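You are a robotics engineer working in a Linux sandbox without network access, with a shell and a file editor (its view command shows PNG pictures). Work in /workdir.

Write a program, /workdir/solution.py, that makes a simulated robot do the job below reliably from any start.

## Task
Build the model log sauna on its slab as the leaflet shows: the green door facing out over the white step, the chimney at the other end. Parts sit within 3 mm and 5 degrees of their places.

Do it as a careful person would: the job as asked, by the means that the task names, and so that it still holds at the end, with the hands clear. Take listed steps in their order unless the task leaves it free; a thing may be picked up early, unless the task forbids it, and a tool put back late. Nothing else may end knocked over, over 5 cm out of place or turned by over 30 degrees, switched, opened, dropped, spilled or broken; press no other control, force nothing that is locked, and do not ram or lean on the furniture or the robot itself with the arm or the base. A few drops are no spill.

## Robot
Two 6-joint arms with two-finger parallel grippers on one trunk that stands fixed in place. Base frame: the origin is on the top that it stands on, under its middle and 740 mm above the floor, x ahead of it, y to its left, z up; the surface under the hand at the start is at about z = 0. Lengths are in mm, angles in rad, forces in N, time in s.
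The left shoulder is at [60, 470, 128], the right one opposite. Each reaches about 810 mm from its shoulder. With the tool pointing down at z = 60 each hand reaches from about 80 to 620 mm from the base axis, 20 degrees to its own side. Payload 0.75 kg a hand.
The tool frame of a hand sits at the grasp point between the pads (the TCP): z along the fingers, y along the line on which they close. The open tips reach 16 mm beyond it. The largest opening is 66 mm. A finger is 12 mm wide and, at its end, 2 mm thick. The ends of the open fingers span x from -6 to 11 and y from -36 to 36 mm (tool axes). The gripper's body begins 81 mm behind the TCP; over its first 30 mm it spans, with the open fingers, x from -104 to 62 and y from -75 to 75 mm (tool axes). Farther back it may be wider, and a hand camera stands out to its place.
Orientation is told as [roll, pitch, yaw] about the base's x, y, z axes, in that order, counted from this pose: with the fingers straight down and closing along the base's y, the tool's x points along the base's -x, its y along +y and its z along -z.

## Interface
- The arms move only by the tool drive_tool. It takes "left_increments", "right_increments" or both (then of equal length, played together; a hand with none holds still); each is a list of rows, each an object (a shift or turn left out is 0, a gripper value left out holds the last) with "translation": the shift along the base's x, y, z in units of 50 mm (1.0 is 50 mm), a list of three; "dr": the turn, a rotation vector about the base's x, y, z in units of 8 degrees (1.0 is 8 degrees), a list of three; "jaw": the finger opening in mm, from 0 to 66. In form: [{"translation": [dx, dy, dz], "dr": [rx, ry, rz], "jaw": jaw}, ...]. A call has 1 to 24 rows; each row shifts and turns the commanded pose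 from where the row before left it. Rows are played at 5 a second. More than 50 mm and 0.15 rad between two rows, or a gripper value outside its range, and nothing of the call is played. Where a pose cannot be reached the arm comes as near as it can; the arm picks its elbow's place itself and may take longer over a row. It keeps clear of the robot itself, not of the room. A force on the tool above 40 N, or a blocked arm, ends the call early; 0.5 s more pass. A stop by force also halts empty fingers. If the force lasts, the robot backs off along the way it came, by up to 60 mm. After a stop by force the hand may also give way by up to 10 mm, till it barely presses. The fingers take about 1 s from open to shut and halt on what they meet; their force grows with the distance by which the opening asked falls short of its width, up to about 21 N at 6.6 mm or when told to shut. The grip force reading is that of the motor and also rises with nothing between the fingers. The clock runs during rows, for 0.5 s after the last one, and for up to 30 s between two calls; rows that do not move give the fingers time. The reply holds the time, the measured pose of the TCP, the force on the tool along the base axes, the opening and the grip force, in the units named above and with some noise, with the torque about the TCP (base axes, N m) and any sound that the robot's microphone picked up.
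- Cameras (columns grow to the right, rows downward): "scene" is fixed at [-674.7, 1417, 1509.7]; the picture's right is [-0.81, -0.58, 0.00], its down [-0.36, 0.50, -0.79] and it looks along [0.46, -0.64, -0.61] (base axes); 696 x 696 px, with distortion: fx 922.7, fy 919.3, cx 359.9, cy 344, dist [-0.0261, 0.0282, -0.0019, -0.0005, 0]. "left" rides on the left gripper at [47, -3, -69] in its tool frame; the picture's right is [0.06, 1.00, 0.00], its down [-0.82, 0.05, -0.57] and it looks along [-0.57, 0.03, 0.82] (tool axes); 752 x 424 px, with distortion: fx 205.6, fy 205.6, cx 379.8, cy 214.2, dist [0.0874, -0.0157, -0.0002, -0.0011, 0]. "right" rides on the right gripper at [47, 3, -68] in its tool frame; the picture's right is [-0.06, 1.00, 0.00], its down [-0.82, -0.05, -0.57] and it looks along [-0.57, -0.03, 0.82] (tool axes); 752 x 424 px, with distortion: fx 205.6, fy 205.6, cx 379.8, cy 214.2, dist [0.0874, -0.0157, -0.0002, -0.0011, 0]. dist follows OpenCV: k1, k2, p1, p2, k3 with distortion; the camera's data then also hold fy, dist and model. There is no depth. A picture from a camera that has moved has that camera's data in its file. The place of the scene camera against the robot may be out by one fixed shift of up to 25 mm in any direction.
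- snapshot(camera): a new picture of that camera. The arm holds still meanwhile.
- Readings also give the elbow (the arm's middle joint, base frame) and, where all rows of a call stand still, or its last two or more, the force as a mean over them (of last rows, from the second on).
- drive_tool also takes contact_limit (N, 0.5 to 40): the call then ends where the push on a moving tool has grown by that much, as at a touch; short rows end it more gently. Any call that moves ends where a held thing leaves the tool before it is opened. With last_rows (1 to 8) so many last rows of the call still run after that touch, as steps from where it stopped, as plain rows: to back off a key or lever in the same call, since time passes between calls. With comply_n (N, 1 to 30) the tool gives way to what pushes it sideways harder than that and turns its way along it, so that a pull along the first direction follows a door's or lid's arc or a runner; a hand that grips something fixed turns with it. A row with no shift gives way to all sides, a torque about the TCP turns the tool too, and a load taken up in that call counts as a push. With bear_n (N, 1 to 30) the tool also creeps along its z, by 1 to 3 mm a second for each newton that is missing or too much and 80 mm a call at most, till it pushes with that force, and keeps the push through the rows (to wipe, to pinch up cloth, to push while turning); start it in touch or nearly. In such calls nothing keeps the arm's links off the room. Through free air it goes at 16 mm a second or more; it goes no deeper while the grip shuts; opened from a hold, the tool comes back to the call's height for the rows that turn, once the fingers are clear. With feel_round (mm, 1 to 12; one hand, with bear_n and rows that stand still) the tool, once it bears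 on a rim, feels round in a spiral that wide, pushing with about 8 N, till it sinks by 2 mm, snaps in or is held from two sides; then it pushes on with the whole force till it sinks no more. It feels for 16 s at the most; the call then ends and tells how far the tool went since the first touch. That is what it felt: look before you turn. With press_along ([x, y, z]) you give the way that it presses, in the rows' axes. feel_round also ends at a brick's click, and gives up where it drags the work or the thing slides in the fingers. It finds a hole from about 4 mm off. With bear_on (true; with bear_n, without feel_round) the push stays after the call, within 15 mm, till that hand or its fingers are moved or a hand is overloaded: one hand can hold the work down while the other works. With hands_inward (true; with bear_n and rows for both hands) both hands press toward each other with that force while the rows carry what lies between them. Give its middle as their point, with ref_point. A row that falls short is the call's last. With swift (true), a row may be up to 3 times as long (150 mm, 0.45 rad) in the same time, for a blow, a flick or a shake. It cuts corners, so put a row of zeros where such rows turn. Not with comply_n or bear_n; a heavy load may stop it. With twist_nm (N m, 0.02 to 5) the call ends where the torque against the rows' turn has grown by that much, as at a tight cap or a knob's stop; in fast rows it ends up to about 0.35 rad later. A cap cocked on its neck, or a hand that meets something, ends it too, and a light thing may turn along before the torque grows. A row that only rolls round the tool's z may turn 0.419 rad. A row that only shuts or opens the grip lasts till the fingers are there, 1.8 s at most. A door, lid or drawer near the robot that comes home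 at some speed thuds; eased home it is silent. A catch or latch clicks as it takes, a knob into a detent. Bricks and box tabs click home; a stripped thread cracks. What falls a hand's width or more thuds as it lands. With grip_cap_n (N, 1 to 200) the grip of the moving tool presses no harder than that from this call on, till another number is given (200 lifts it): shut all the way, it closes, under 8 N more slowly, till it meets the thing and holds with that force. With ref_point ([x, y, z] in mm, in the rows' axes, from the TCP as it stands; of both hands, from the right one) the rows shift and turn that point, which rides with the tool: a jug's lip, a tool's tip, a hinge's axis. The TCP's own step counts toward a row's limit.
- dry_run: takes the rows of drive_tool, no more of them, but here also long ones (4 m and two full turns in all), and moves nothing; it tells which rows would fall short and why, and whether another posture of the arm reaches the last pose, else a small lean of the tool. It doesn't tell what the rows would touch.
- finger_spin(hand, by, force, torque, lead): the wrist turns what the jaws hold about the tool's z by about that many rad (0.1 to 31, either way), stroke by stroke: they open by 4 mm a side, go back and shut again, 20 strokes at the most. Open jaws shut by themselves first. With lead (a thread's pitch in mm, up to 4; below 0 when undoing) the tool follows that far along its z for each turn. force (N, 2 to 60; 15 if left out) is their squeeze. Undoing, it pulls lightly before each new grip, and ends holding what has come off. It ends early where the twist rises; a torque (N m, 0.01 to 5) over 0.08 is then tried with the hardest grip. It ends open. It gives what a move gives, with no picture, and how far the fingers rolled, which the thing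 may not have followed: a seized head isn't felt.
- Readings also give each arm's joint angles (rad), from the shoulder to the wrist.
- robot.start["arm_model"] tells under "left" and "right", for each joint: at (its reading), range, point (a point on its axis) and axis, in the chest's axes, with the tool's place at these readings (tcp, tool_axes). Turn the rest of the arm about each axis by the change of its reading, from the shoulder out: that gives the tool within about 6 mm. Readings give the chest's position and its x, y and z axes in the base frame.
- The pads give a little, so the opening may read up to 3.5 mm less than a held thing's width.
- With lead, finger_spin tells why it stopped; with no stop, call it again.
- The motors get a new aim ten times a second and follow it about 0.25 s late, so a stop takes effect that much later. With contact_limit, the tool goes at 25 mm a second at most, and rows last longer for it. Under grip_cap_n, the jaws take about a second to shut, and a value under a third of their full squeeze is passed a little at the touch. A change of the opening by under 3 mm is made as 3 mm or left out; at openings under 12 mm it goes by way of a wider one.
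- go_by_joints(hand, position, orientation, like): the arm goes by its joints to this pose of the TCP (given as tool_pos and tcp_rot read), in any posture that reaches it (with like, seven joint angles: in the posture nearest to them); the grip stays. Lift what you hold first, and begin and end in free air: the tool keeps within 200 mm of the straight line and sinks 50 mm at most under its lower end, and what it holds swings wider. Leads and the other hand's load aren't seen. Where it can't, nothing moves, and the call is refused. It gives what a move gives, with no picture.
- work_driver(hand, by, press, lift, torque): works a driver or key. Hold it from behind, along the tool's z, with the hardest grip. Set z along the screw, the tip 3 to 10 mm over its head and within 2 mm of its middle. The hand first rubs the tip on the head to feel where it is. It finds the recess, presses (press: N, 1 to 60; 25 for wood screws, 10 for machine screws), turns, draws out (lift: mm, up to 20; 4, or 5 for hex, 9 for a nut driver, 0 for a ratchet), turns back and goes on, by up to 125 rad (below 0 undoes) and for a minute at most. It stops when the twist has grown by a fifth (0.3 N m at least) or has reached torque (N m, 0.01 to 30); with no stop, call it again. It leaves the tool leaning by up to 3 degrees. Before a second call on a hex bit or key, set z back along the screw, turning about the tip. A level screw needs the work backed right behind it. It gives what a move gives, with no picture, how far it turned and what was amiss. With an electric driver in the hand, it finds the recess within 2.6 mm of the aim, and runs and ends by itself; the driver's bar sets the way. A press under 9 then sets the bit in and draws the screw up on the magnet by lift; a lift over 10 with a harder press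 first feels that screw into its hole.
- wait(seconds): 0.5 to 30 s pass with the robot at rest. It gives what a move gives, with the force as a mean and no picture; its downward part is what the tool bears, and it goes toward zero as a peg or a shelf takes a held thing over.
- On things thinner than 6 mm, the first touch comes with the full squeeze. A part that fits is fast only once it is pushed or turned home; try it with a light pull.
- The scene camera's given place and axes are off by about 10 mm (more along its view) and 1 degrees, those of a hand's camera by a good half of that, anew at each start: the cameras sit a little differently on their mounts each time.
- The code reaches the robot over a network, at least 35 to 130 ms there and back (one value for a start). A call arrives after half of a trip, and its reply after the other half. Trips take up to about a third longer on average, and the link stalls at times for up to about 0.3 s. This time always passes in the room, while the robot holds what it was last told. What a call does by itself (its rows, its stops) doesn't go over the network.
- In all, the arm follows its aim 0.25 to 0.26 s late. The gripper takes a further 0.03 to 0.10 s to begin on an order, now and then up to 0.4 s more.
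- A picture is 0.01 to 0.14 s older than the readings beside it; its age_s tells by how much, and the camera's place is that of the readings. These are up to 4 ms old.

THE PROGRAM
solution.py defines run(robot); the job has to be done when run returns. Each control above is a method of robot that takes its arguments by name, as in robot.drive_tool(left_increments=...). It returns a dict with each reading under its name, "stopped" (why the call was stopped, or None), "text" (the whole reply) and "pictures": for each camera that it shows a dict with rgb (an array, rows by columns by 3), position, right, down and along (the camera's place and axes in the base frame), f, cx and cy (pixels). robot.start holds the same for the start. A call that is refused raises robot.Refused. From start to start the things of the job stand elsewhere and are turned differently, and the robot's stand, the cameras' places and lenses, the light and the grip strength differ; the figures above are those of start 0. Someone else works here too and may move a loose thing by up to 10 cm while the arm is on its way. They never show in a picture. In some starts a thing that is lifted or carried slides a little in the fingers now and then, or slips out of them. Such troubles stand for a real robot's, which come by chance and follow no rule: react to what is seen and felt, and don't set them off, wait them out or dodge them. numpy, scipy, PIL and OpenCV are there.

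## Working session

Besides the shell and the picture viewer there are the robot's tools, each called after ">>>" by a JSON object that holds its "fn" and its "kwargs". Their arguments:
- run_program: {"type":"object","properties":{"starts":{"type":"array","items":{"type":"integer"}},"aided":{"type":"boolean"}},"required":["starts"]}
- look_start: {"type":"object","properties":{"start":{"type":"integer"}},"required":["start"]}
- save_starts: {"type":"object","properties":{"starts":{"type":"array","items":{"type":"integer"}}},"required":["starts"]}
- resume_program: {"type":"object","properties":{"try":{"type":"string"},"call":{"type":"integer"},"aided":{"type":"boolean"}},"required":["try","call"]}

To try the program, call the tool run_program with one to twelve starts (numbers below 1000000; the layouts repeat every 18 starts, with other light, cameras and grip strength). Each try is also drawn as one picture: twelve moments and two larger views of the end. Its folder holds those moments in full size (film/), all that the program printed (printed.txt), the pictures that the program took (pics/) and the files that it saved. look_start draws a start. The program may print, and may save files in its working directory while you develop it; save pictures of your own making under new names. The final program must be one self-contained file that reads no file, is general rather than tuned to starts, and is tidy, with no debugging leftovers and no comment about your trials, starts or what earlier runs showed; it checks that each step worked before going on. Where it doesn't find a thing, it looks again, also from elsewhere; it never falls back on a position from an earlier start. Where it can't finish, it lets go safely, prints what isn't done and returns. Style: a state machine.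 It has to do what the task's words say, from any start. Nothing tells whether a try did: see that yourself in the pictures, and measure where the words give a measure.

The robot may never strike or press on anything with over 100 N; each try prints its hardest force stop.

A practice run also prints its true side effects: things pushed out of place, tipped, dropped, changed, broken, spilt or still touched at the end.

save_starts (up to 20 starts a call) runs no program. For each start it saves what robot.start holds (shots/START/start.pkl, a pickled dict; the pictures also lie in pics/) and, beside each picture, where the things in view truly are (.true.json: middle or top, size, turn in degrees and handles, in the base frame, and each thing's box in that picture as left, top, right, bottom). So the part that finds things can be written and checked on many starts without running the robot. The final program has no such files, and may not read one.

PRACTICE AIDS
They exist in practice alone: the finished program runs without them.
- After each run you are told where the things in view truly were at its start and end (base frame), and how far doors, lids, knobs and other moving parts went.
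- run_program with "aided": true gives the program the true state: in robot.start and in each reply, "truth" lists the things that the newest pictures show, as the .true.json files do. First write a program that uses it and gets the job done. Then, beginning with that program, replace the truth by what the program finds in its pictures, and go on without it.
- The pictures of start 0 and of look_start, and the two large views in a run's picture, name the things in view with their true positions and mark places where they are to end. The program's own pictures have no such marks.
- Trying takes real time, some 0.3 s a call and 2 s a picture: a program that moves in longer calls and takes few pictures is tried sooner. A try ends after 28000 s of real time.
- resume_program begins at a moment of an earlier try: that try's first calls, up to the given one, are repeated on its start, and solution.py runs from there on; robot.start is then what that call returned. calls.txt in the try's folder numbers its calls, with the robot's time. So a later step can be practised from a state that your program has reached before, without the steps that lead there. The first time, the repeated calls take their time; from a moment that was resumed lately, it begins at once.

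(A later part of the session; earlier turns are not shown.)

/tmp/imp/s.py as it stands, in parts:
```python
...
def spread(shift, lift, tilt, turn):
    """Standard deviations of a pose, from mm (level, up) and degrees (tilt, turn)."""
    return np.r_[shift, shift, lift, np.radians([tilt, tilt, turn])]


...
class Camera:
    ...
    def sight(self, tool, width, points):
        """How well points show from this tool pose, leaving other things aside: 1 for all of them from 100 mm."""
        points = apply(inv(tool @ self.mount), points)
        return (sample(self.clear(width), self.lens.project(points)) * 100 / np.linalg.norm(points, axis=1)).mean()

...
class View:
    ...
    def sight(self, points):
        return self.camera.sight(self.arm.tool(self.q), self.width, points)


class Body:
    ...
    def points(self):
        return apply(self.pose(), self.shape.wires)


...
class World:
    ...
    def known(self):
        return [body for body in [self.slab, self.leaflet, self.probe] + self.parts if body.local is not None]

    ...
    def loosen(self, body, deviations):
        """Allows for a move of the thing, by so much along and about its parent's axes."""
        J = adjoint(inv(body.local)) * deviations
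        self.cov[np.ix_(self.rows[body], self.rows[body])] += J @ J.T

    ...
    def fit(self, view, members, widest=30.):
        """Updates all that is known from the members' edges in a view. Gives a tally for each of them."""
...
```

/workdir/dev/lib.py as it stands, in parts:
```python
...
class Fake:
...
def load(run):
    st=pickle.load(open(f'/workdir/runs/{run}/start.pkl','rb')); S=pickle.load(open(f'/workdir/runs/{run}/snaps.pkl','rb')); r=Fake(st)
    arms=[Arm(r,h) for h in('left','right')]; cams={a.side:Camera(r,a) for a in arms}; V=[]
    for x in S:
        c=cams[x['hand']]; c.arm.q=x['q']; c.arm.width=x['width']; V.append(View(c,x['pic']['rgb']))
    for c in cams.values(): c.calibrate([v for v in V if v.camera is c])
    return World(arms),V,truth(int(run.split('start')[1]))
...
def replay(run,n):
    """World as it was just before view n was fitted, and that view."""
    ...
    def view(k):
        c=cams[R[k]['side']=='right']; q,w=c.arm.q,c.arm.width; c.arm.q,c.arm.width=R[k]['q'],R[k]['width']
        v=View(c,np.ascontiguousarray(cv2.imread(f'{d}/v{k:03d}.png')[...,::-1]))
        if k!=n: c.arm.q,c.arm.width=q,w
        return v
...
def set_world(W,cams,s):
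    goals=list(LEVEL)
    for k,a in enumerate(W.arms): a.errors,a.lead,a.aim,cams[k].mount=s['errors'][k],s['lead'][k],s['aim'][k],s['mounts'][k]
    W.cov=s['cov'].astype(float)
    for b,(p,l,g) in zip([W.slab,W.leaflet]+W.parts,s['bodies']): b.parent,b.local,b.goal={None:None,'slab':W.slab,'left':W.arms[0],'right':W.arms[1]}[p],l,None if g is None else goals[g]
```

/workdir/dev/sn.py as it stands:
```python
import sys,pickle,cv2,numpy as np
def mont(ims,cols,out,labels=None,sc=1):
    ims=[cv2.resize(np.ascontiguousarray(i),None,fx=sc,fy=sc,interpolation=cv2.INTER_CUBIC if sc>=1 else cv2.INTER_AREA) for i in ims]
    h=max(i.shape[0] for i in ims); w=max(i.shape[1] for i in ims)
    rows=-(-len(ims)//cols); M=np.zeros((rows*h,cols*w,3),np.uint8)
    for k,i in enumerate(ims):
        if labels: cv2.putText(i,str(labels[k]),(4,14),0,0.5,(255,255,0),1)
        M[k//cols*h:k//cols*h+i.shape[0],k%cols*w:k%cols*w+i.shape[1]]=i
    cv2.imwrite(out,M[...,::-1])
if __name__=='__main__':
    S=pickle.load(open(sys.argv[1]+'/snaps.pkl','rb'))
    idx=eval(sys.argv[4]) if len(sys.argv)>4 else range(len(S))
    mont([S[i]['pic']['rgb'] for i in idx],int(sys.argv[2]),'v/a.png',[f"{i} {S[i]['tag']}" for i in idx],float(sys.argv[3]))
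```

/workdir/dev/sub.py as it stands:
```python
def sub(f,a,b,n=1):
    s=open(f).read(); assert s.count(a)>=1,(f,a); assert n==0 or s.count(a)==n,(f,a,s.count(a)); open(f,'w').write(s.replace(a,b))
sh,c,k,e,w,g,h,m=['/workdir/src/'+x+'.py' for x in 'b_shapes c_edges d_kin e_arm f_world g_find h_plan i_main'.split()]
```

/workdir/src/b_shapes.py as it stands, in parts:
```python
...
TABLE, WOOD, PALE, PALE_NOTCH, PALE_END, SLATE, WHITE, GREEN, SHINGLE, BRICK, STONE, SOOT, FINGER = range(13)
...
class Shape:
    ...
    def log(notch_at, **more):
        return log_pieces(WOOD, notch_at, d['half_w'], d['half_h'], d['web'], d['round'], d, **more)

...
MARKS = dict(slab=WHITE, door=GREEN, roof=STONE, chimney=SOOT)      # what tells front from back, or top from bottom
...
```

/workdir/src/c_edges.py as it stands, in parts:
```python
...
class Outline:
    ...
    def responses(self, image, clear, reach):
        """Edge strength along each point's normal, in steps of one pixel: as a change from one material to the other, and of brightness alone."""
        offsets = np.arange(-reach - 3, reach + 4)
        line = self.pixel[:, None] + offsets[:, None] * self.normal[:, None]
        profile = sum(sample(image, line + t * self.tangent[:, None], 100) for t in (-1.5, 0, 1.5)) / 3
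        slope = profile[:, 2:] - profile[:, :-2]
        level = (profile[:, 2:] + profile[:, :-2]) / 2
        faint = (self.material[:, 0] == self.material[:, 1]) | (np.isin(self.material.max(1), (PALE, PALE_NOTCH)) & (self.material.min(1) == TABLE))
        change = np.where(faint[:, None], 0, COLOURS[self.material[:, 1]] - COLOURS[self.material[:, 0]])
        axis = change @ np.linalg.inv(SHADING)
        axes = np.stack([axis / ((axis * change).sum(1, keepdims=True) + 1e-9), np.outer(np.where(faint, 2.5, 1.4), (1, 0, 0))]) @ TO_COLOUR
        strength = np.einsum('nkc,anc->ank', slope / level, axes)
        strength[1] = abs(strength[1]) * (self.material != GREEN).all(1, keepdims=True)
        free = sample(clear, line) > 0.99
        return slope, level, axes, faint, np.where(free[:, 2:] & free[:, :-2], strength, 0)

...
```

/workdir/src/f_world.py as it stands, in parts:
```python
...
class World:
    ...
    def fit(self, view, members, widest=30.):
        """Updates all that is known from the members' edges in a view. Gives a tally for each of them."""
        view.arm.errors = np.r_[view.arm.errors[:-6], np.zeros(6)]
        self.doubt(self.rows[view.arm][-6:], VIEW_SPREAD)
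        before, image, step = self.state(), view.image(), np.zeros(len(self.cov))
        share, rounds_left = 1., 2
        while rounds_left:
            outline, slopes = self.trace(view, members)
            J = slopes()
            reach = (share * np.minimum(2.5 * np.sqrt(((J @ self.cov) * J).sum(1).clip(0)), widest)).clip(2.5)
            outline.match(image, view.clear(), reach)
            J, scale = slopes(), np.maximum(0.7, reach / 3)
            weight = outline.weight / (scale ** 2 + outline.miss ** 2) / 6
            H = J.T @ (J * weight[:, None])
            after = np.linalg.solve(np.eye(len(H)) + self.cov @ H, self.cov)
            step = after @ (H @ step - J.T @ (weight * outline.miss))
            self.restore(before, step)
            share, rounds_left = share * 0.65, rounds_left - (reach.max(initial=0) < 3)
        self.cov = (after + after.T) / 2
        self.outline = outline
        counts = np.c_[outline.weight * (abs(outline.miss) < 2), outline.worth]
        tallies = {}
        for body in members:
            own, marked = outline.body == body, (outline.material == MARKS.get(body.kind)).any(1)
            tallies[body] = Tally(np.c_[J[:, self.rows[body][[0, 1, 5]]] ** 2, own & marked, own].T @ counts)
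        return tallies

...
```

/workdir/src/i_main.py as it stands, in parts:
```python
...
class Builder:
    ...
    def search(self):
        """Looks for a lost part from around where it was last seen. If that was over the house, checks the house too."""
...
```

```bash
cd /workdir; sed -n 290,540p src/i_*.py; cat dev/tail.py
```

```text
        for self.arm in self.arms:
            self.go(mirrored(self.arm, PARKED))
        for arm in self.arms:
            own = self.sweep(arm)
            if not self.sweeps:
                self.cameras[arm].calibrate(own)
            views += own
        self.sweeps += 1
        for view in views:
            if world.slab.local is None:
                find(world, [view], [world.slab], 0.8)
        if world.slab.local is None:
            self.setbacks += 3
            return self.setback(self.survey)
        for view in views:
            world.check(view, [world.slab], 0.7, 40)
        find(world, views, [world.leaflet] + world.parts)
        for arm in self.arms:
            world.doubt(world.rows[arm][:-6], ARM_SPREAD / 3)
        for body in world.known():
            world.loosen(body, ON_TABLE)
        for view in views:
            world.check(view, self.visible(view, [world.slab] + world.parts, 0.15))
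        find(world, views, [body for body in [world.leaflet] + world.parts if body.local is None])
        return self.rummage if self.missing() else self.choose

    def choose(self):
        """Picks the next move."""
        self.meeting = None
        if self.world.slab.local is None:
            return self.survey
        if not self.planner.open_goals() or self.setbacks > TRIES:
            return self.finish
        if self.lost:
            return self.search
        self.job = self.planner.next_job()
        if self.job:
            return self.approach
        self.setbacks += 3
        return self.rummage

    def search(self):
        """Looks for a lost part from around where it was last seen. If that was over the house, checks the house too."""
        part, T = next(iter(self.lost.items()))
        point = apply(T, part.shape.middle)
        over_house = np.linalg.norm(gap(T, self.world.slab.pose())[:2]) < 150
        point[2] = self.planner.relief().around(point[None], 50)[0] if over_house else 12
        views = self.look_around(point, ALL_ROUND)
        self.identify(views, point)
        self.confirmed |= {other for other, was in self.lost.items() if other.local is not None and abs(gap(was, other.pose())).max() < 5}
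        self.lost = {other: was for other, was in self.lost.items() if other.local is None and other is not part}
        if part.local is None and not part.goal:
            return self.setback(self.rummage)
        if over_house:
            self.audit(views)
        return self.setback(self.choose)

    def rummage(self):
        """Looks over the whole table again."""
        views = [view for arm in self.arms for view in self.sweep(arm)]
        self.sweeps += 1
        self.identify(views)
        self.lost, self.leads = {}, clues(self.world, views, {part.kind for part in self.missing()})
        self.leads.append(apply(self.world.slab.pose(), (0, 0, max(body.points()[:, 2].max() for body in self.house()))))
        return self.inspect

    def inspect(self):
        """Takes a near look at the next place where a missing part may lie."""
        if not (self.missing() and self.leads):
            return self.choose
        point = self.leads.pop(0)
        self.identify(self.look_around(point, ALL_ROUND), point)
        self.lost = {part: was for part, was in self.lost.items() if part.local is None}
        return self.inspect

    def approach(self):
        """Goes over the part and makes sure that it still lies there."""
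        job = self.job
        before = job.part.pose()
        self.use(job.arm)
        self.go(raised(job.part.stance() @ job.pick, HOVER), job.grip.opening)
        self.review(self.cameras[self.arm].shoot())
        if self.lost:
            return self.search
        return self.grip if np.linalg.norm(gap(before, job.part.pose())[:3]) < 10 else self.setback(self.choose)

    def grip(self):
        job = self.job
        return self.lift if self.seize(job.part.stance(), job.pick, job.grip, np.array([0, 0, 1])) else self.setback(self.recover)

    def lift(self):
        self.arm.glide(raised(self.arm.tool(), HOVER))
        return self.carry if self.watch_load() else self.setback(self.recover)

    def carry(self):
        if self.misheld():
            return self.setback(self.set_aside)
        self.go(self.arm.within_reach(raised(self.place() @ inv(self.job.part.local), HOVER)))
        return self.align

    def align(self):
        """Brings the part to just over its seat, till a picture shows it there."""
        arm, job, part = self.arm, self.job, self.job.part
        sink, within = (SINKS[part.kind], ALIGNED) if job.goal else (3, 3 * ALIGNED)
        for _ in range(4):
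            if not self.watch_load() and (job.goal or self.hand_empty()):
                return self.setback(self.recover)
            if self.misheld():
                return self.setback(self.set_aside)
            target = arm.above(raised(self.place() @ inv(part.local), sink - 1), 4.5)
            miss = gap(part.pose(), target @ part.local)
            if (abs(miss) < 1.3 * within).all():
                break
            if np.linalg.norm(miss * (1, 1, 1, 100, 100, 100)) > 8:
                arm.glide(raised(target, 2))
            arm.settle(target, within, part.local[:3, 3])
        return self.seat

    def seat(self):
        """Lowers the part till it is at its height or rests on something, without pressing on it."""
        arm, part = self.arm, self.job.part
        arm.lower(self.height())
        if self.height() > 1:
            arm.lower(min(self.height(), 3))
        if self.job.goal and self.height() > SINKS[part.kind] - 1 and self.setbacks % 3 < 2:
            arm.glide(raised(arm.tool(), 8))
            return self.setback(self.align)
        return self.release

    def release(self):
        arm, job, world = self.arm, self.job, self.world
        if job.goal:
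            world.put(job.part, self.planner.seat(job.goal, job.place), NEAR_SEAT, world.slab)
        else:
            world.put(job.part, job.place, ON_TABLE)
        arm.jaws(job.grip.opening)
        arm.glide(raised(arm.tool(), HOVER))
        return self.verify

    def verify(self):
        """Looks whether the part has come to rest in its place; in doubt, also from the sides."""
        job, part, views = self.job, self.job.part, [self.cameras[self.arm].shoot()]
        if not job.goal:
            self.review(views[0])
            return self.choose
        seat, state = part.local, self.world.state()
        tally, house = self.measure(part, views)
        if tally.score > SURE and house.found > 25 and self.build_in(part, views):
            return self.choose
        self.world.restore(state)
        views = self.look_around(part.pose()[:3, 3], SIDE_LOOKS) + views
        if not self.locate(part, views, self.near_seat(seat)):
            part.parent, part.local = self.world.slab, seat
            self.forget(part)
        elif self.build_in(part, views):
            return self.choose
        else:
            self.trim = self.trim - gap(seat, part.local)[:3].clip(-4, 4) * (0.5, 0.5, 0)
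        return self.setback(self.choose)

    def set_aside(self):
        """Changes the job so that the held part goes upright onto the table, where it can be taken anew."""
        job = self.planner.put_down(self.job)
        self.job = job or self.job
        return self.carry if job else self.offer

    def offer(self):
        """Holds out a part that this hand cannot set down upright, for the other hand to take."""
        self.meeting = self.planner.meeting(self.job, self.other())
        if not self.meeting:
            return self.finish
        self.world.put(self.job.part, self.meeting.local, np.zeros(6), self.arm)
        self.world.loosen(self.job.part, IN_HAND)
        self.go(self.meeting.tool)
        self.watch_load()
        return self.setback(self.recover) if self.hand_empty() else self.take_over

    def take_over(self):
        """The other hand comes in from its side, looks at the part and grips it."""
        giver, part, grip = self.arm, self.job.part, self.meeting.grip
        self.arm = self.other()
        near, beside = retreat(self.arm, part.pose() @ grip.pose)
        self.go(beside, grip.opening)
        self.arm.glide(near)
        self.world.put(part, part.local, HELD_OUT, giver)
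        strays = self.world.check(self.cameras[self.arm].shoot(), [part])
        if strays or not self.seize(part.pose(), grip.pose, grip, -near[:3, 2]):
            return self.setback(self.recover)
        self.job, self.arm = self.job._replace(arm=self.arm, grip=grip, goal=None, place=None), giver
        return self.separate

    def separate(self):
        """Takes this hand away from the part that the other one holds."""
        arm = self.arm
        arm.jaws(min(arm.width + JAW_ROOM, OPEN))
        for T in retreat(arm, arm.tool()):
            arm.glide(T)
        self.use(self.other())
        return self.set_aside if self.watch_load() else self.setback(self.recover)

    def recover(self):
        """After a stop or a failed check: finds out whether the part is still in the hand, and backs off upward."""
        arm, part = self.arm, self.held()
        arm.take(self.robot.wait(seconds=1))
        arm.troubles.append(arm.tool())
        self.confirmed.clear()
        if self.other_holds():
            return self.separate
        if part and self.hand_empty():
            self.forget(part)
        if self.job and not part and arm.width < self.job.grip.opening - 4:
            arm.jaws(self.job.grip.opening)
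        arm.glide(arm.within_reach(raised(arm.tool(), 25)))
        if not self.held():
            return self.choose
        return self.set_aside if self.setbacks >= 5 and self.job.goal else self.carry

    def finish(self):
        """Lets go of what is still held, takes the hands away and tells what is not done."""
        if self.other_holds():
            with suppress(Stopped, self.robot.Refused):
                self.separate()
            self.arm = self.job.arm
        part = self.held()
        if part:
            with suppress(Stopped, self.robot.Refused):
                self.arm.drive([raised(self.arm.aim, -self.planner.relief(without=part).room(part.points(), 0) - 10)], contact_limit=5)
            self.forget(part)
            with suppress(Stopped, self.robot.Refused):
                self.arm.jaws(self.job.grip.opening)
                self.arm.glide(raised(self.arm.tool(), HOVER))
        for self.arm in self.arms:
            with suppress(Stopped, self.robot.Refused):
                self.go(mirrored(self.arm, PARKED))
        missing = [goal.kind for goal in self.planner.open_goals()]
        print('Not placed: ' + ', '.join(missing) if missing else 'The sauna is built.')


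def run(robot):
    Builder(robot).run()


# ================= dev tail
import pickle, time as _time, traceback, os
np.set_printoptions(precision=1, suppress=True, linewidth=220)
LOG = open('log.txt', 'w'); REC = []; NOW = dict(t=0., calls=0, pics=0, state='', b=None, cpu=_time.process_time())
U = np.r_[1, 1, 1, [57.3] * 3]
def say(*a): print(f"[{NOW['calls']:4d} {NOW['t']:6.1f}]", *a, file=LOG, flush=True)
def name(b): W = NOW['b'].world; return b.kind[:2] + (str(W.parts.index(b)) if b in W.parts else '')
def dump(W):
    bodies = [W.slab, W.leaflet] + W.parts; goals = list(LEVEL)
    return dict(errors=[a.errors.copy() for a in W.arms], lead=[a.lead for a in W.arms], aim=[a.aim for a in W.arms], cov=W.cov.astype(np.float32), mounts=[c.mount for c in NOW['b'].cameras.values()],
                bodies=[(None if b.parent is None else 'slab' if b.parent is W.slab else b.parent.side, b.local, goals.index(b.goal) if b.goal else None) for b in bodies])
class Spy:
    def __init__(s, r):
        s.r, s.start, s.Refused = r, r.start, r.Refused
        if 'BASE' in globals():
            o = pickle.load(open(f'/workdir/runs/{BASE}/start.pkl', 'rb')); s.start = {**o, **{k: v for k, v in r.start.items() if k not in ('pictures', 'arm_model')}}
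    def __getattr__(s, k):
        def f(**kw):
            try: o = getattr(s.r, k)(**kw)
            except s.r.Refused as e: say('REFUSED', k, e); raise
            NOW['calls'] += 1; NOW['t'] = o.get('t', NOW['t'])
            if o.get('stopped'): say('STOPPED', o['stopped'], '|', o['text'][:1400].replace('\n', ' ')); EVENTS.append(f"STOP@{NOW['calls']}")
            else:
                odd = [l for l in o['text'].split('\n') if any(w in l.lower() for w in ('sound', 'thud', 'click', 'short', 'hear', 'crack'))]
                if odd: say('NOTE', ' '.join(odd)[:300])
            if o.get('truth'): NOW['truth'] = o['truth']
            return o
        return f
def _wrap(cls, k, after):
    f = getattr(cls, k)
    def g(self, *a, **kw):
        o = f(self, *a, **kw); after(self, o, *a, **kw); return o
    g.__name__ = k; setattr(cls, k, g)
def _shot(cam, v):
    v.n = len(REC); REC.append(dict(side=v.arm.side, q=v.q, width=v.width, state=NOW['state'], call=NOW['calls'], world=dump(NOW['b'].world), truth=NOW.get('truth')))
    cv2.imwrite(f'v{v.n:03d}.png', v.rgb[..., ::-1])
_wrap(Camera, 'shoot', _shot)
def _fit(W, t, v, members, *a):
    if W.probe in members or NOW['state'] == 'survey': return
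    say(f'  fit v{v.n}', ' '.join(f"{name(b)}:{x.score:.2f}/{x.seen:.0f}" for b, x in t.items()), 'view', v.arm.errors[17:] * U)
    o = W.outline; im = cv2.resize((255 * (v.rgb / 255.) ** .8).astype(np.uint8), None, fx=2, fy=2, interpolation=cv2.INTER_CUBIC)
    for p, w, m in zip(o.pixel, o.weight / o.worth, o.miss):
        cv2.circle(im, tuple(np.round(((p + .5) * 2 - .5) * 16).astype(int).tolist()), 20, (0, 255, 0) if w > .5 and abs(m) < 2 else (0, 255, 255) if w > 0 and abs(m) < 2 else (255, 0, 0), -1, cv2.LINE_8, 4)
    cv2.imwrite(f'o{v.n:03d}.jpg', im[..., ::-1])
_wrap(World, 'fit', _fit)
def _load(b, o):
    p = b.held(); say('  load', o, 'in hand', step_of(inv(p.local @ b.job.grip.pose)) * U, 'to seat', step_of(inv(b.place()) @ p.pose()) * U if NOW['state'] == 'align' else '', 'w', b.arm.width)
_wrap(Builder, 'watch_load', _load)
_wrap(Arm, 'settle', lambda a, o, T, within, point=(0, 0, 0), **k: say('  settle', o, gap(T @ pose(point), a.tool() @ pose(point)) * U, 'slack', round(a.slack(T))))
_wrap(Arm, 'glide', lambda a, o, T, **k: say('  glide', gap(T, a.tool()) * U))
_wrap(Arm, 'lower', lambda a, o, h: say('  lower', round(h, 1), step_of(inv(NOW['b'].place()) @ NOW['b'].job.part.pose()) * U))
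_wrap(Arm, 'jaws', lambda a, o, w: say('  jaws', round(w), a.width))
_wrap(Builder, 'go', lambda b, o, T, *a, **k: say('  go', b.arm.side, T[:3, 3], gap(T, b.arm.tool()) * U))
_wrap(Builder, 'forget', lambda b, o, p: say('  FORGET', name(p), b.lost[p][:3, 3]))
_seated = seated
def seated(shape, seat, T):
    o = _seated(shape, seat, T); d = step_of(inv(seat) @ T) * U
    if abs(d[:3]).max() < 30 and abs(d[5]) < 40: say('  seated', o, d)
    return o
def _job(P, j):
    if j: G = j.grip.pose @ pose(PAD); say('JOB', name(j.part), j.arm.side, f'cost {j.cost:.1f} lean {np.degrees(np.arcsin(j.grip.pose[2, 0])):.0f} at', G[:3, 3], 'from', j.part.pose()[:3, 3], 'to', 'goal' if j.goal else 'table', None if j.place is None else j.place[:3, 3])
_wrap(Planner, 'next_job', _job)
def _meet(P, x, job, taker):
    if x: say('MEET', f'cost {x.cost:.1f}', (x.tool @ x.local)[:3, 3], 'giver z', x.tool[:3, 2] * 10, 'taker z', (x.tool @ x.local @ x.grip.pose)[:3, 2] * 10, 'at', x.grip.frame[:3, 3], 'lean', round(np.degrees(np.arcsin(x.grip.pose[2, 0]))))
_wrap(Planner, 'meeting', _meet)
_wrap(Builder, 'locate', lambda b, o, p, views, guesses: say('  LOCATE', name(p), len(guesses), o, '' if p.local is None else (p.pose()[:3, 3], 'z axis', p.pose()[:3, 2] * 10)))
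EVENTS = []
def _state(k):
    f = getattr(Builder, k)
    def g(self):
        NOW['state'] = k; NOW['b'] = self; say(k.upper())
        if k in ('recover', 'search', 'rummage', 'set_aside', 'inspect', 'offer'): EVENTS.append(f"{k}@{NOW['calls']}")
        if k == 'choose': pickle.dump(dump(self.world), open(f"w{NOW['calls']:04d}.pkl", 'wb'))
        o = f(self)
        if k in ('survey', 'search', 'rummage', 'inspect'):
            for b in [self.world.slab, self.world.leaflet] + self.world.parts:
                if k == 'survey' or not b.goal: say('   ', name(b), 'MISSING' if b.local is None else (b.pose()[:3, 3], np.degrees(rotvec(b.pose()))))
            for a in self.arms: say('   ', np.degrees(a.errors[:6]), a.errors[6:9])
        return o
    g.__name__ = k; setattr(Builder, k, g)
for _k in 'survey search rummage inspect offer take_over separate choose approach grip lift carry align seat release verify set_aside recover finish'.split(): _state(_k)
def run(robot):
    t0 = _time.time(); b = NOW['b'] = Builder(Spy(robot)); pickle.dump(robot.start, open('start.pkl', 'wb'))
    try: MAIN(b)
    except Exception: traceback.print_exc(file=LOG); print(traceback.format_exc()[-900:])
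    finally:
        pickle.dump(REC, open('rec.pkl', 'wb'))
        for p in b.world.parts:
            if p.goal: say('END', name(p), gap(p.goal.place, p.local)[:3], p.pose()[:3, 3])
        print(f"real {_time.time() - t0:.0f} cpu {_time.process_time() - NOW['cpu']:.0f} sim {NOW['t']:.0f} calls {NOW['calls']} pics {len(REC)}", *EVENTS)
def MAIN(b): b.run()
```

```bash
cd /workdir; cat dev/sv1.py; cat dev/lib.py; cat dev/build.sh; cat dev/id2.py; ls runs | tr '\n' ' '
```

```text
"""replays the survey of recorded runs; prints door/short guesses"""
exec(open('dev/lib.py').read()); exec(open('src/i_main.py').read())
def survey(run, verbose=False):
    d=glob.glob(f'/workdir/runs/{run}*')[0]; R=pickle.load(open(d+'/rec.pkl','rb')); b=Builder(Fake(pickle.load(open(d+'/start.pkl','rb'))))
    def sweep(arm):
        out=[]
        for k in range(20):
            if R[k]['side']==arm.side:
                arm.q,arm.width=R[k]['q'],R[k]['width']; out.append(View(b.cameras[arm],np.ascontiguousarray(cv2.imread(f'{d}/v{k:03d}.png')[...,::-1])))
        return out
    b.sweep=sweep; b.go=lambda *a,**k:None; b.survey(); return b,truth(int(d.split('start')[1]))
if __name__=='__main__':
    _trials=trials; V=len(sys.argv)==2
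    def trials(world,views,kind,T):
        for tally,fitted in _trials(world,views,kind,T):
            if V and kind in('door','short') and tally.score>.5: print('   ',kind,fitted[:2,3],round(np.degrees(yaw_of(fitted))),f'score {tally.score:.2f} mark {tally.mark:.2f}/{tally.sums[3,1]:.0f} seen {tally.seen:.0f}')
            yield tally,fitted
    for run in sys.argv[1:]:
        t=time.time(); b,B=survey(run); print(run,round(time.time()-t),report(b.world,B),flush=True)
import pickle,sys,json,time,glob
exec(''.join(open(f).read() for f in sorted(glob.glob('/workdir/src/[a-h]_*.py'))))
np.set_printoptions(precision=2,suppress=True,linewidth=200)
sys.path.insert(0,'/workdir/dev')
from sn import mont
KIND={'slate slab':'slab','long log':'long','short log':'short','door log':'door','gable':'gable','ridge beam':'beam','model roof':'roof','model chimney':'chimney'}
REST={'long':11.7,'short':11.7,'door':11.7,'beam':8.5}
def yaw_of(T): return np.arctan2(T[1,0],T[0,0])
def wrap(a,p=2*np.pi): return (a+p/2)%p-p/2
def truth_bodies(things):
    out=[]
    for t in things:
        k=KIND.get(t['name'])
        if k:
            T=flat(t['centre'][0],t['centre'][1],REST.get(k,0),np.radians(t['yaw']))
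            if k=='door': T=T@pose((0,1.5,0))
            out.append([k,T])
    return out
def truth(s): return truth_bodies(json.load(open(f'/workdir/shots/{s%18}/pics/000_scene.true.json'))['things'])
def cam_pose(p):
    U,_,V=np.linalg.svd(np.c_[p['right'],p['down'],p['along']]); return pose(p['position'],U@V)
def prep(p): return p['rgb'].astype(np.float32)+BLACK_LEVEL
def draw(rgb,o,sc=2,crop=None,gain=1.3):
    im=cv2.resize((255*(rgb/255.)**(1/gain)).astype(np.uint8),None,fx=sc,fy=sc,interpolation=cv2.INTER_CUBIC)
    for i in range(len(o.pixel)):
        p=(o.pixel[i]+.5)*sc-.5
        w=o.weight[i] if hasattr(o,'weight') else 1
        if hasattr(o,'offset') and w>0:
            q=p+o.offset[i]*o.normal[i]*sc; cv2.line(im,tuple(np.round(p*16).astype(int).tolist()),tuple(np.round(q*16).astype(int).tolist()),(255,0,255),1,cv2.LINE_8,4)
        cv2.circle(im,tuple(np.round(p*16).astype(int).tolist()),16,(0,255,0) if w>.5 else (0,255,255) if w>0 else (255,0,0),-1,cv2.LINE_8,4)
    if crop: im=im[crop[1]*sc:crop[3]*sc,crop[0]*sc:crop[2]*sc]
    return np.ascontiguousarray(im)
class Fake:
    def __init__(s,start): s.start=start
def load(run):
    st=pickle.load(open(f'/workdir/runs/{run}/start.pkl','rb')); S=pickle.load(open(f'/workdir/runs/{run}/snaps.pkl','rb')); r=Fake(st)
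    arms=[Arm(r,h) for h in('left','right')]; cams={a.side:Camera(r,a) for a in arms}; V=[]
    for x in S:
        c=cams[x['hand']]; c.arm.q=x['q']; c.arm.width=x['width']; V.append(View(c,x['pic']['rgb']))
    for c in cams.values(): c.calibrate([v for v in V if v.camera is c])
    return World(arms),V,truth(int(run.split('start')[1]))
SURVEYS=sorted(p.split('/')[-2] for p in glob.glob('/workdir/runs/*/start.pkl'))
def load_cal(run):
    W,V,B=load(run)
    for a,e in zip(W.arms,pickle.load(open(f'/workdir/runs/{run}/errors.pkl','rb'))): a.errors=np.r_[e[:-6],np.zeros(6)]
    return W,V,B
def DEBUG(*a): pass
def report(W,B):
    out=[]
    for p in [W.slab]+W.parts:
        if p.local is None: out.append(p.kind+':MISSING'); continue
        T=p.pose(); k,X=min(B,key=lambda b:np.linalg.norm(b[1][:2,3]-T[:2,3])); D=inv(inv(B[0][1])@X)@inv(W.slab.pose())@T if p is not W.slab else inv(X)@T
        per=dict(door=2,roof=2,slab=2,chimney=.5).get(k,1)*np.pi
        out.append(f"{p.kind[:2]}{'' if k==p.kind else '!='+k.upper()} {np.linalg.norm(D[:2,3]):.0f}/{np.degrees(wrap(yaw_of(D),per)):.0f}")
    return ', '.join(out)
def replay(run,n):
    """World as it was just before view n was fitted, and that view."""
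    d=glob.glob(f'/workdir/runs/{run}*')[0]; R=pickle.load(open(d+'/rec.pkl','rb')); r=Fake(pickle.load(open(d+'/start.pkl','rb')))
    arms=[Arm(r,h) for h in('left','right')]; cams=[Camera(r,a) for a in arms]; W=World(arms); x=R[n]; set_world(W,cams,x['world'])
    def view(k):
        c=cams[R[k]['side']=='right']; q,w=c.arm.q,c.arm.width; c.arm.q,c.arm.width=R[k]['q'],R[k]['width']
        v=View(c,np.ascontiguousarray(cv2.imread(f'{d}/v{k:03d}.png')[...,::-1]))
        if k!=n: c.arm.q,c.arm.width=q,w
        return v
    W.view,W.R,W.cams=view,R,cams
    return W,view(n)
def set_world(W,cams,s):
    goals=list(LEVEL)
    for k,a in enumerate(W.arms): a.errors,a.lead,a.aim,cams[k].mount=s['errors'][k],s['lead'][k],s['aim'][k],s['mounts'][k]
    W.cov=s['cov'].astype(float)
    for b,(p,l,g) in zip([W.slab,W.leaflet]+W.parts,s['bodies']): b.parent,b.local,b.goal={None:None,'slab':W.slab,'left':W.arms[0],'right':W.arms[1]}[p],l,None if g is None else goals[g]
#!/bin/sh
cd /workdir; cat src/*.py dev/tail.py "$@" > solution.py; python -c "import ast;ast.parse(open('solution.py').read())"
exec(open('dev/id1.py').read().split("if __name__")[0])
CASES=[('022_start100',None,'ga',(444,402,12),483,495,(412,403,10)),('022_start101',None,'be',(498,352,12),481,494,(478,444,7)),('022_start101',None,'be',(480,443,12),564,575,(478,444,7)),
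('022_start102',None,'ch',(395,152,12),546,559,(387,137,11)),('022_start103',None,'ga',(432,-81,100),531,544,(480,-35,21)),('022_start105',None,'be',(316,2,130),593,606,(441,17,52)),
('022_start107',None,'ch',(312,-164,12),606,617,(312,-164,11)),('022_start109',None,'ga',(286,50,90),365,378,(347,89,77)),('022_start104',None,'lo',(340,-55,30),115,128,(341,-78,33)),('022_start110',None,'lo',(329,-63,30),109,121,(329,-66,36)),
('022_start105',None,'lo',(320,-258,12),449,462,(320,-208,10)),('022_start103',None,'do',None,257,271,None),('022_start111',None,'sh',None,133,146,None),('022_start108',None,'do',None,265,278,None),('022_start102',None,'sh',None,157,170,None),('022_start107',None,'lo',None,296,309,None),('022_start101',None,'lo',None,215,228,None)]
import re
for i in eval(sys.argv[1]):
    run,_,kind,pt,a,z,true=CASES[i]; R=pickle.load(open(f'runs/{run}/rec.pkl','rb')); ks=[k for k,x in enumerate(R) if a<x['call']<=z and x['state'] in('search','inspect')][-4:]
    L=open(f'runs/{run}/log.txt').read().split('\n'); call=lambda l:int(l[1:5]) if l[:1]=='[' else -1
    if pt is None:
        pt=[float(x) for x in re.findall(r'-?[\d.]+',[l for l in L if 'FORGET' in l and call(l)<=a][-1].split('[')[-1])]; true=[l[22:] for l in L if 'LOCATE' in l and call(l)>=a][0]
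    W,v=replay(run,ks[-1]); V=[W.view(k) for k in ks]; b=builder(W)
    if len(sys.argv)>2: spy(b)
    miss=b.missing(); t=time.time(); b.identify(V,np.array(pt,float))
    print(i,run,ks,round(time.time()-t),'s',*[p.kind+' '+show(p) for p in miss],'TRUE',true,flush=True)
002_start0 003_start0 004_start0 005_start0 006_start0 006_start10 006_start3 007_start0 007_start3 008_start31 009_start24 010_start20 010_start28 011_start37 011_start44 011_start45 011_start53 013_start16 014_start11 014_start14 014_start16 014_start6 015_start0 016_start181 016_start184 016_start185 016_start187 016_start189 016_start190 016_start192 016_start193 016_start195 016_start197 017_start184 018_start0 019_start198 019_start199 019_start200 019_start201 019_start202 019_start204 019_start206 019_start210 019_start211 019_start214 020_start0 021_start219 022_start100 022_start101 022_start102 022_start103 022_start104 022_start105 022_start106 022_start107 022_start108 022_start109 022_start110 022_start111 m12 m2_move-2_drop-3-lift-up 
```

```bash
cd /workdir; export OMP_NUM_THREADS=1 OPENBLAS_NUM_THREADS=1; (timeout 500 python dev/sv1.py 022_start101 > /tmp/a.txt 2>&1 &) ; timeout 500 python dev/sv1.py 022_start104 > /tmp/b.txt 2>&1; sleep 10; cat /tmp/a.txt /tmp/b.txt
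```

```text
    door [ 361.38 -379.43] 86 score 0.83 mark 0.00/29 seen 196
    door [ 362.81 -379.39] -94 score 0.79 mark 0.00/35 seen 202
    door [257.65 407.49] -57 score 0.74 mark 0.74/25 seen 143
    door [256.58 407.04] 123 score 0.62 mark 0.00/20 seen 144
    door [258.99 408.28] 122 score 0.64 mark 0.00/17 seen 140
    door [254.77 405.93] 122 score 0.59 mark 0.00/21 seen 144
    door [342.51 398.24] -91 score 0.87 mark 0.75/26 seen 170
    door [341.21 398.17] 89 score 0.74 mark 0.00/20 seen 164
    door [ 231.72 -386.05] -40 score 0.76 mark 0.00/27 seen 180
    door [ 230.7  -387.39] 139 score 0.75 mark 0.00/28 seen 170
    door [ 412.05 -469.29] -83 score 0.54 mark 0.00/31 seen 212
    door [ 410.43 -469.47] 97 score 0.51 mark 0.00/28 seen 212
    door [301.45 205.14] 0 score 0.52 mark 0.00/29 seen 151
    door [301.91 202.58] -2 score 0.51 mark 0.00/29 seen 152
    door [302.15 203.93] 180 score 0.59 mark 0.27/20 seen 147
    door [301.59 201.38] -179 score 0.56 mark 0.26/15 seen 144
    door [301.92 205.91] 179 score 0.63 mark 0.32/17 seen 142
    door [301.45 205.98] -179 score 0.57 mark 0.26/18 seen 149
    door [ 312.14 -259.48] 3 score 0.76 mark 0.00/17 seen 157
    door [ 312.25 -260.49] -177 score 0.70 mark 0.00/26 seen 156
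    door [ 311.69 -258.7 ] -177 score 0.70 mark 0.00/25 seen 160
    door [ 312.35 -263.47] -178 score 0.68 mark 0.00/25 seen 159
    door [ 312.2  -258.31] -176 score 0.63 mark 0.00/26 seen 158
    door [ 261.66 -214.81] -2 score 0.55 mark 0.14/21 seen 171
    door [ 261.62 -216.06] -3 score 0.54 mark 0.09/22 seen 168
    door [ 261.46 -212.13] -3 score 0.59 mark 0.11/20 seen 165
    door [ 261.54 -215.68] 178 score 0.52 mark 0.00/29 seen 179
    short [ 231.07 -386.97] -40 score 0.89 mark 0.00/0 seen 158
    short [ 362.11 -378.49] 86 score 0.96 mark 0.00/0 seen 187
    short [341.83 398.16] -91 score 0.83 mark 0.00/0 seen 156
    short [257.17 407.27] -57 score 0.70 mark 0.00/0 seen 134
    short [260.7  409.89] -54 score 0.55 mark 0.00/0 seen 141
    short [255.42 406.2 ] -58 score 0.69 mark 0.00/0 seen 136
    short [259.66 408.67] -58 score 0.68 mark 0.00/0 seen 135
    short [407.68 387.77] 84 score 0.58 mark 0.00/0 seen 184
    short [405.3  388.29] 83 score 0.57 mark 0.00/0 seen 178
    short [ 412.46 -469.29] -84 score 0.60 mark 0.00/0 seen 202
    short [ 416.71 -468.41] -81 score 0.54 mark 0.00/0 seen 188
    short [ 409.84 -469.53] -83 score 0.59 mark 0.00/0 seen 200
    short [353.97 250.67] -3 score 0.53 mark 0.00/0 seen 167
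    short [353.12 252.64] -3 score 0.61 mark 0.00/0 seen 172
    short [353.08 248.93] -3 score 0.60 mark 0.00/0 seen 168
    short [352.61 248.99] -3 score 0.58 mark 0.00/0 seen 172
    short [304.36 202.22] 1 score 0.64 mark 0.00/0 seen 144
    short [306.03 199.74] -1 score 0.53 mark 0.00/0 seen 140
    short [303.78 204.49] 0 score 0.64 mark 0.00/0 seen 138
    short [167.38 119.47] 7 score 0.53 mark 0.00/0 seen 238
    short [167.94 115.22] 5 score 0.53 mark 0.00/0 seen 238
    short [167.39 119.52] 5 score 0.53 mark 0.00/0 seen 236
    short [167.5 115.3] 7 score 0.53 mark 0.00/0 seen 235
    short [ 312.21 -259.98] 3 score 0.83 mark 0.00/0 seen 150
    short [ 261.76 -216.19] -2 score 0.60 mark 0.00/0 seen 167
    short [ 261.99 -214.21] -1 score 0.56 mark 0.00/0 seen 165
    short [ 262.26 -219.33] -4 score 0.61 mark 0.00/0 seen 165
    short [ 261.53 -213.55] -3 score 0.64 mark 0.00/0 seen 165
022_start101 117 sl 4/-1, lo 2/1, lo 1/0, lo 2/1, lo 2/-0, lo 2/0, lo 1/0, do 4/0, do 3/0, sh 3/0, sh 3/1, ga 4/0, ga 3/1, be 2/1, ro 4/1, ch 1/1
    short [ 315.53 -369.47] -66 score 0.98 mark 0.00/0 seen 158
    short [354.39 377.86] -86 score 0.87 mark 0.00/0 seen 161
    short [417.17 402.74] 84 score 0.53 mark 0.00/0 seen 159
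    short [ 139.15 -288.12] -89 score 0.90 mark 0.00/0 seen 136
    short [ 413.42 -384.81] -74 score 0.62 mark 0.00/0 seen 162
    short [ 411.18 -385.11] -74 score 0.64 mark 0.00/0 seen 180
    short [238.33 389.79] 60 score 0.82 mark 0.00/0 seen 162
    short [279.07 258.63] -5 score 0.56 mark 0.00/0 seen 167
    short [279.67 261.31] -3 score 0.64 mark 0.00/0 seen 162
    short [278.55 256.05] -5 score 0.52 mark 0.00/0 seen 179
    short [278.59 255.41] -2 score 0.65 mark 0.00/0 seen 166
    short [ 271.54 -255.95] -6 score 0.76 mark 0.00/0 seen 163
    short [202.51 207.04] -3 score 0.66 mark 0.00/0 seen 124
    short [202.69 208.99] -3 score 0.67 mark 0.00/0 seen 123
    short [201.96 204.15] -6 score 0.63 mark 0.00/0 seen 120
    short [202.16 209.37] -5 score 0.61 mark 0.00/0 seen 117
    short [202.15 205.  ] -3 score 0.67 mark 0.00/0 seen 130
    short [ 419.28 -206.11] -1 score 0.65 mark 0.00/0 seen 161
    short [ 416.93 -204.1 ] 0 score 0.64 mark 0.00/0 seen 160
    short [ 419.25 -208.23] -1 score 0.70 mark 0.00/0 seen 161
    short [ 416.76 -204.32] -1 score 0.67 mark 0.00/0 seen 161
    short [ 416.59 -208.01] 0 score 0.66 mark 0.00/0 seen 166
    door [ 316.09 -369.27] -66 score 0.83 mark 0.00/26 seen 169
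    door [ 314.98 -369.68] 114 score 0.85 mark 0.00/19 seen 164
    door [354.99 377.87] -86 score 0.84 mark 0.72/31 seen 188
    door [353.83 377.8 ] 94 score 0.68 mark 0.00/33 seen 171
    door [351.23 377.69] 94 score 0.72 mark 0.00/20 seen 150
    door [356.42 377.97] 93 score 0.69 mark 0.00/32 seen 170
    door [351.7  377.54] 93 score 0.72 mark 0.00/20 seen 148
    door [ 411.99 -383.79] -74 score 0.55 mark 0.00/32 seen 188
    door [ 412.8  -383.69] 106 score 0.59 mark 0.03/15 seen 168
    door [ 410.63 -384.24] 106 score 0.60 mark 0.02/17 seen 178
    door [ 138.6  -288.08] -89 score 0.75 mark 0.00/24 seen 145
    door [ 137.53 -287.93] 91 score 0.78 mark 0.00/18 seen 153
    door [237.8  390.03] 60 score 0.67 mark 0.00/30 seen 179
    door [240.29 388.96] 59 score 0.68 mark 0.00/30 seen 162
    door [239.99 388.41] 61 score 0.56 mark 0.00/28 seen 190
    door [238.77 389.6 ] -120 score 0.81 mark 0.71/25 seen 167
    door [278.59 254.88] -2 score 0.50 mark 0.00/33 seen 185
    door [279.29 256.77] 176 score 0.57 mark 0.00/19 seen 175
    door [278.21 253.83] 178 score 0.55 mark 0.00/20 seen 171
    door [279.75 259.96] 177 score 0.54 mark 0.00/21 seen 174
    door [ 271.76 -253.4 ] -4 score 0.74 mark 0.02/22 seen 180
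    door [ 271.67 -254.84] 176 score 0.68 mark 0.00/30 seen 187
    door [ 271.57 -257.07] 177 score 0.63 mark 0.00/31 seen 190
    door [ 271.63 -253.01] 175 score 0.66 mark 0.00/26 seen 183
    door [ 271.36 -257.74] 174 score 0.57 mark 0.00/24 seen 170
    door [ 272.06 -251.76] 177 score 0.72 mark 0.00/28 seen 188
    door [233.59 204.5 ] 176 score 0.50 mark 0.00/21 seen 153
    door [ 416.88 -205.69] -1 score 0.57 mark 0.00/24 seen 168
    door [ 416.99 -203.63] 0 score 0.58 mark 0.00/22 seen 166
    door [ 419.24 -207.79] -1 score 0.61 mark 0.00/25 seen 169
    door [ 417.4  -203.73] -1 score 0.52 mark 0.00/30 seen 226
    door [ 416.68 -207.54] 0 score 0.59 mark 0.00/25 seen 176
    door [ 419.   -206.61] 179 score 0.55 mark 0.00/26 seen 172
    door [ 418.89 -204.85] 179 score 0.56 mark 0.00/26 seen 172
    door [ 419.05 -208.72] 179 score 0.51 mark 0.00/28 seen 171
    door [ 416.97 -204.62] 180 score 0.52 mark 0.00/28 seen 179
    door [ 380.14 -155.5 ] 4 score 0.65 mark 0.05/32 seen 260
    door [ 380.26 -153.65] 4 score 0.66 mark 0.05/32 seen 259
    door [ 379.89 -153.71] 4 score 0.64 mark 0.05/34 seen 259
    door [ 380.27 -157.85] 4 score 0.63 mark 0.06/37 seen 262
    door [ 380.17 -156.36] -176 score 0.64 mark 0.00/45 seen 269
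    door [ 379.9  -154.57] -176 score 0.65 mark 0.00/42 seen 266
    door [ 380.4  -159.06] -176 score 0.64 mark 0.00/45 seen 269
    door [ 380.21 -154.52] -176 score 0.66 mark 0.00/45 seen 268
022_start104 110 sl 1/0, lo 1/-0, lo 2/0, lo 1/-1, lo 2/-0, lo 1/-1, lo 1/-0, do 2/0, do 2/-1, sh 2/-0, sh 1/-0, ga 2/-0, ga 2/-1, be 2/-0, ro 3/0, ch 1/-1
```

```bash
cd /workdir; export OMP_NUM_THREADS=1 OPENBLAS_NUM_THREADS=1; cat dev/sub.py; python - <<'E'
exec(open('dev/sub.py').read())
sub(c,"strength[1] = abs(strength[1]) * (self.material != GREEN).all(1, keepdims=True)","strength[1] = abs(strength[1]) * (faint | (self.material != GREEN).all(1))[:, None]")
sub(w,"(outline.material == MARKS.get(body.kind)).any(1)","(outline.material == MARKS.get(body.kind)).sum(1) == 1")
E
cat > dev/mk1.py <<'E'
"""mark shares of marked kinds in the recorded views of normal runs"""
exec(open('dev/lib.py').read())
import collections
out=collections.defaultdict(list)
for run in sys.argv[1:]:
    R=pickle.load(open(f'runs/{run}/rec.pkl','rb'))
    W,v=replay(run,20)
    for n in range(20,len(R)):
        if R[n]['state'] not in('approach','lift','align','verify'): continue
        set_world(W,W.cams,R[n]['world']); c=W.cams[R[n]['side']=='right']; c.arm.q,c.arm.width=R[n]['q'],R[n]['width']; v=W.view(n)
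        held=[p for p in W.parts if p.parent is v.arm]
        if any(p.parent in W.arms and p.parent is not v.arm for p in W.parts): continue
        mem=[b for b in W.known() if b.kind!='leaflet' and (b in held or v.sight(b.points())>.15)]
        for p in mem:
            if p.parent is None and p is not W.slab: W.loosen(p,spread(3,.1,.2,1.5))
        if not any(b.kind in MARKS for b in mem): continue
        for b,t in W.fit(v,mem).items():
            if b.kind in MARKS and t.sums[3,1]>8 and t.score>.45: out[b.kind,'held' if b in held else 'built' if b.goal else 'loose'].append((round(t.mark,2),int(t.sums[3,1]),run[-3:],n))
for k,x in sorted(out.items()): print(k,len(x),'median',np.median([a[0] for a in x]),[(float(a[0]),*a[1:]) for a in sorted(x)[:6]])
E
(timeout 550 python dev/mk1.py 019_start198 019_start200 019_start204 > /tmp/a.txt 2>&1 &) ; timeout 550 python dev/mk1.py 019_start206 019_start210 022_start111 > /tmp/b.txt 2>&1; sleep 5; cat /tmp/a.txt /tmp/b.txt
```

```text
def sub(f,a,b,n=1):
    s=open(f).read(); assert s.count(a)>=1,(f,a); assert n==0 or s.count(a)==n,(f,a,s.count(a)); open(f,'w').write(s.replace(a,b))
sh,c,k,e,w,g,h,m=['/workdir/src/'+x+'.py' for x in 'b_shapes c_edges d_kin e_arm f_world g_find h_plan i_main'.split()]
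('chimney', 'held') 9 median 1.0 [(1.0, 19, '204', 104), (1.0, 19, '204', 105), (1.0, 20, '204', 103), (1.0, 24, '200', 116), (1.0, 25, '198', 98), (1.0, 25, '198', 99)]
('chimney', 'loose') 32 median 1.0 [(1.0, 10, '198', 78), (1.0, 10, '198', 85), (1.0, 10, '198', 96), (1.0, 10, '200', 114), (1.0, 11, '204', 28), (1.0, 11, '204', 29)]
('door', 'built') 17 median 0.96 [(0.89, 16, '198', 60), (0.9, 15, '198', 62), (0.9, 30, '204', 65), (0.92, 37, '204', 66), (0.93, 38, '204', 67), (0.94, 13, '198', 79)]
('door', 'held') 19 median 0.89 [(0.52, 29, '200', 60), (0.77, 13, '204', 61), (0.78, 10, '198', 32), (0.8, 9, '200', 38), (0.82, 10, '200', 68), (0.82, 11, '198', 56)]
('door', 'loose') 21 median 0.95 [(0.42, 18, '198', 57), (0.58, 12, '200', 28), (0.85, 23, '200', 33), (0.89, 23, '200', 32), (0.91, 15, '200', 66), (0.91, 16, '200', 37)]
('roof', 'built') 5 median 0.71 [(0.36, 19, '200', 119), (0.58, 53, '204', 105), (0.71, 52, '204', 104), (0.8, 47, '204', 106), (0.93, 17, '198', 101)]
('roof', 'held') 9 median 1.0 [(0.89, 66, '198', 91), (0.98, 23, '204', 96), (0.99, 23, '204', 98), (0.99, 69, '198', 93), (1.0, 22, '204', 97), (1.0, 53, '200', 110)]
('roof', 'loose') 14 median 0.88 [(0.76, 33, '200', 114), (0.79, 38, '198', 96), (0.81, 24, '200', 113), (0.82, 77, '198', 90), (0.84, 39, '204', 95), (0.85, 16, '204', 69)]
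('slab', 'loose') 33 median 1.0 [(0.69, 29, '200', 40), (0.71, 28, '200', 69), (0.76, 25, '198', 56), (0.76, 37, '200', 41), (0.84, 13, '200', 27), (0.84, 19, '198', 29)]
('chimney', 'held') 13 median 1.0 [(1.0, 13, '111', 133), (1.0, 13, '111', 134), (1.0, 14, '111', 132), (1.0, 24, '210', 119), (1.0, 24, '210', 120), (1.0, 24, '210', 121)]
('chimney', 'loose') 20 median 1.0 [(1.0, 9, '210', 110), (1.0, 10, '206', 86), (1.0, 10, '206', 91), (1.0, 10, '206', 92), (1.0, 11, '111', 54), (1.0, 11, '206', 90)]
('door', 'built') 24 median 0.99 [(0.89, 21, '111', 65), (0.93, 22, '111', 61), (0.94, 22, '206', 61), (0.94, 23, '111', 62), (0.95, 19, '210', 74), (0.95, 20, '111', 63)]
('door', 'held') 26 median 0.935 [(0.11, 9, '210', 83), (0.69, 16, '206', 44), (0.8, 21, '210', 79), (0.84, 12, '210', 82), (0.86, 10, '111', 87), (0.86, 19, '210', 77)]
('door', 'loose') 24 median 0.97 [(0.83, 22, '206', 42), (0.83, 27, '111', 37), (0.85, 15, '206', 25), (0.87, 21, '210', 80), (0.88, 27, '111', 36), (0.91, 16, '210', 35)]
('roof', 'built') 10 median 0.785 [(0.54, 69, '111', 133), (0.75, 23, '206', 102), (0.75, 47, '111', 134), (0.77, 24, '206', 104), (0.77, 55, '111', 135), (0.8, 29, '206', 103)]
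('roof', 'held') 9 median 0.88 [(0.63, 100, '206', 94), (0.73, 18, '111', 125), (0.85, 18, '111', 126), (0.88, 66, '210', 112), (0.88, 66, '210', 113), (0.94, 98, '206', 96)]
('roof', 'loose') 13 median 0.8 [(0.59, 39, '210', 117), (0.66, 77, '206', 93), (0.67, 43, '111', 130), (0.72, 25, '206', 98), (0.72, 34, '206', 99), (0.73, 36, '111', 124)]
('slab', 'loose') 52 median 0.93 [(0.5, 15, '206', 24), (0.64, 11, '111', 23), (0.67, 43, '210', 44), (0.73, 15, '111', 24), (0.81, 26, '210', 84), (0.83, 12, '210', 51)]
```

```bash
cd /workdir; python - <<'E'
import glob,re,numpy as np
for d in sorted(glob.glob('runs/019*')+glob.glob('runs/022*')):
    kind=None; ws={}
    for l in open(d+'/log.txt'):
        m=re.search(r'JOB (\w\w)',l)
        if m: kind=m.group(1)
        m=re.search(r'  load .* w ([\d.]+)',l)
        if m and kind in('lo','sh'): ws.setdefault('log',[]).append(float(m.group(1)))
    w=np.array(ws['log']); u=w[(w>17)&(w<20.5)]
    print(d[5:],'upright',np.percentile(u,[0,10,50,90,100]).round(1),'other',sorted(w[w>=20.5].tolist())[:30])
E
```

```text
019_start198 upright [18.9 18.9 18.9 18.9 18.9] other []
019_start199 upright [18.8 18.8 18.8 18.8 18.8] other []
019_start200 upright [19. 19. 19. 19. 19.] other []
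019_start201 upright [18.7 18.7 18.7 18.7 19. ] other []
019_start202 upright [18.8 18.8 18.8 18.8 18.9] other []
019_start204 upright [18.9 18.9 18.9 18.9 18.9] other []
019_start206 upright [18.9 18.9 18.9 18.9 18.9] other []
019_start210 upright [19. 19. 19. 19. 19.] other []
019_start211 upright [18.9 18.9 18.9 19.8 20.2] other [22.2, 22.2, 22.2, 22.2, 22.2, 22.2, 22.2, 22.2, 22.2, 22.2, 22.2, 22.2, 22.2, 22.2, 22.4, 22.4]
019_start214 upright [19. 19. 19. 19. 19.] other []
022_start100 upright [18.9 18.9 18.9 18.9 18.9] other [22.3, 22.3]
022_start101 upright [18.7 18.7 18.9 18.9 18.9] other [21.3, 21.3, 21.3]
022_start102 upright [18.9 18.9 18.9 19.3 19.6] other []
022_start103 upright [18.9 18.9 18.9 18.9 19.2] other []
022_start104 upright [18.9 18.9 18.9 18.9 18.9] other [23.7, 23.7, 23.7, 23.7, 23.8, 23.8, 23.8]
022_start105 upright [18.8 18.8 18.8 18.8 18.8] other [22.1, 22.1]
022_start106 upright [18.8 18.8 18.8 18.8 18.8] other []
022_start107 upright [18.7 18.7 18.7 18.7 18.7] other []
022_start108 upright [18.8 18.8 18.8 18.8 18.8] other []
022_start109 upright [19. 19. 19. 19. 19.] other []
022_start110 upright [18.7 18.7 18.8 18.9 18.9] other [22.9, 23.1, 23.1, 23.1, 23.1, 23.1, 23.1, 23.1, 23.1, 23.1, 23.1, 23.1, 23.1, 23.1, 23.7, 23.7, 23.7, 23.7]
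022_start111 upright [18.9 18.9 18.9 18.9 19.2] other [22.1, 22.1]
```

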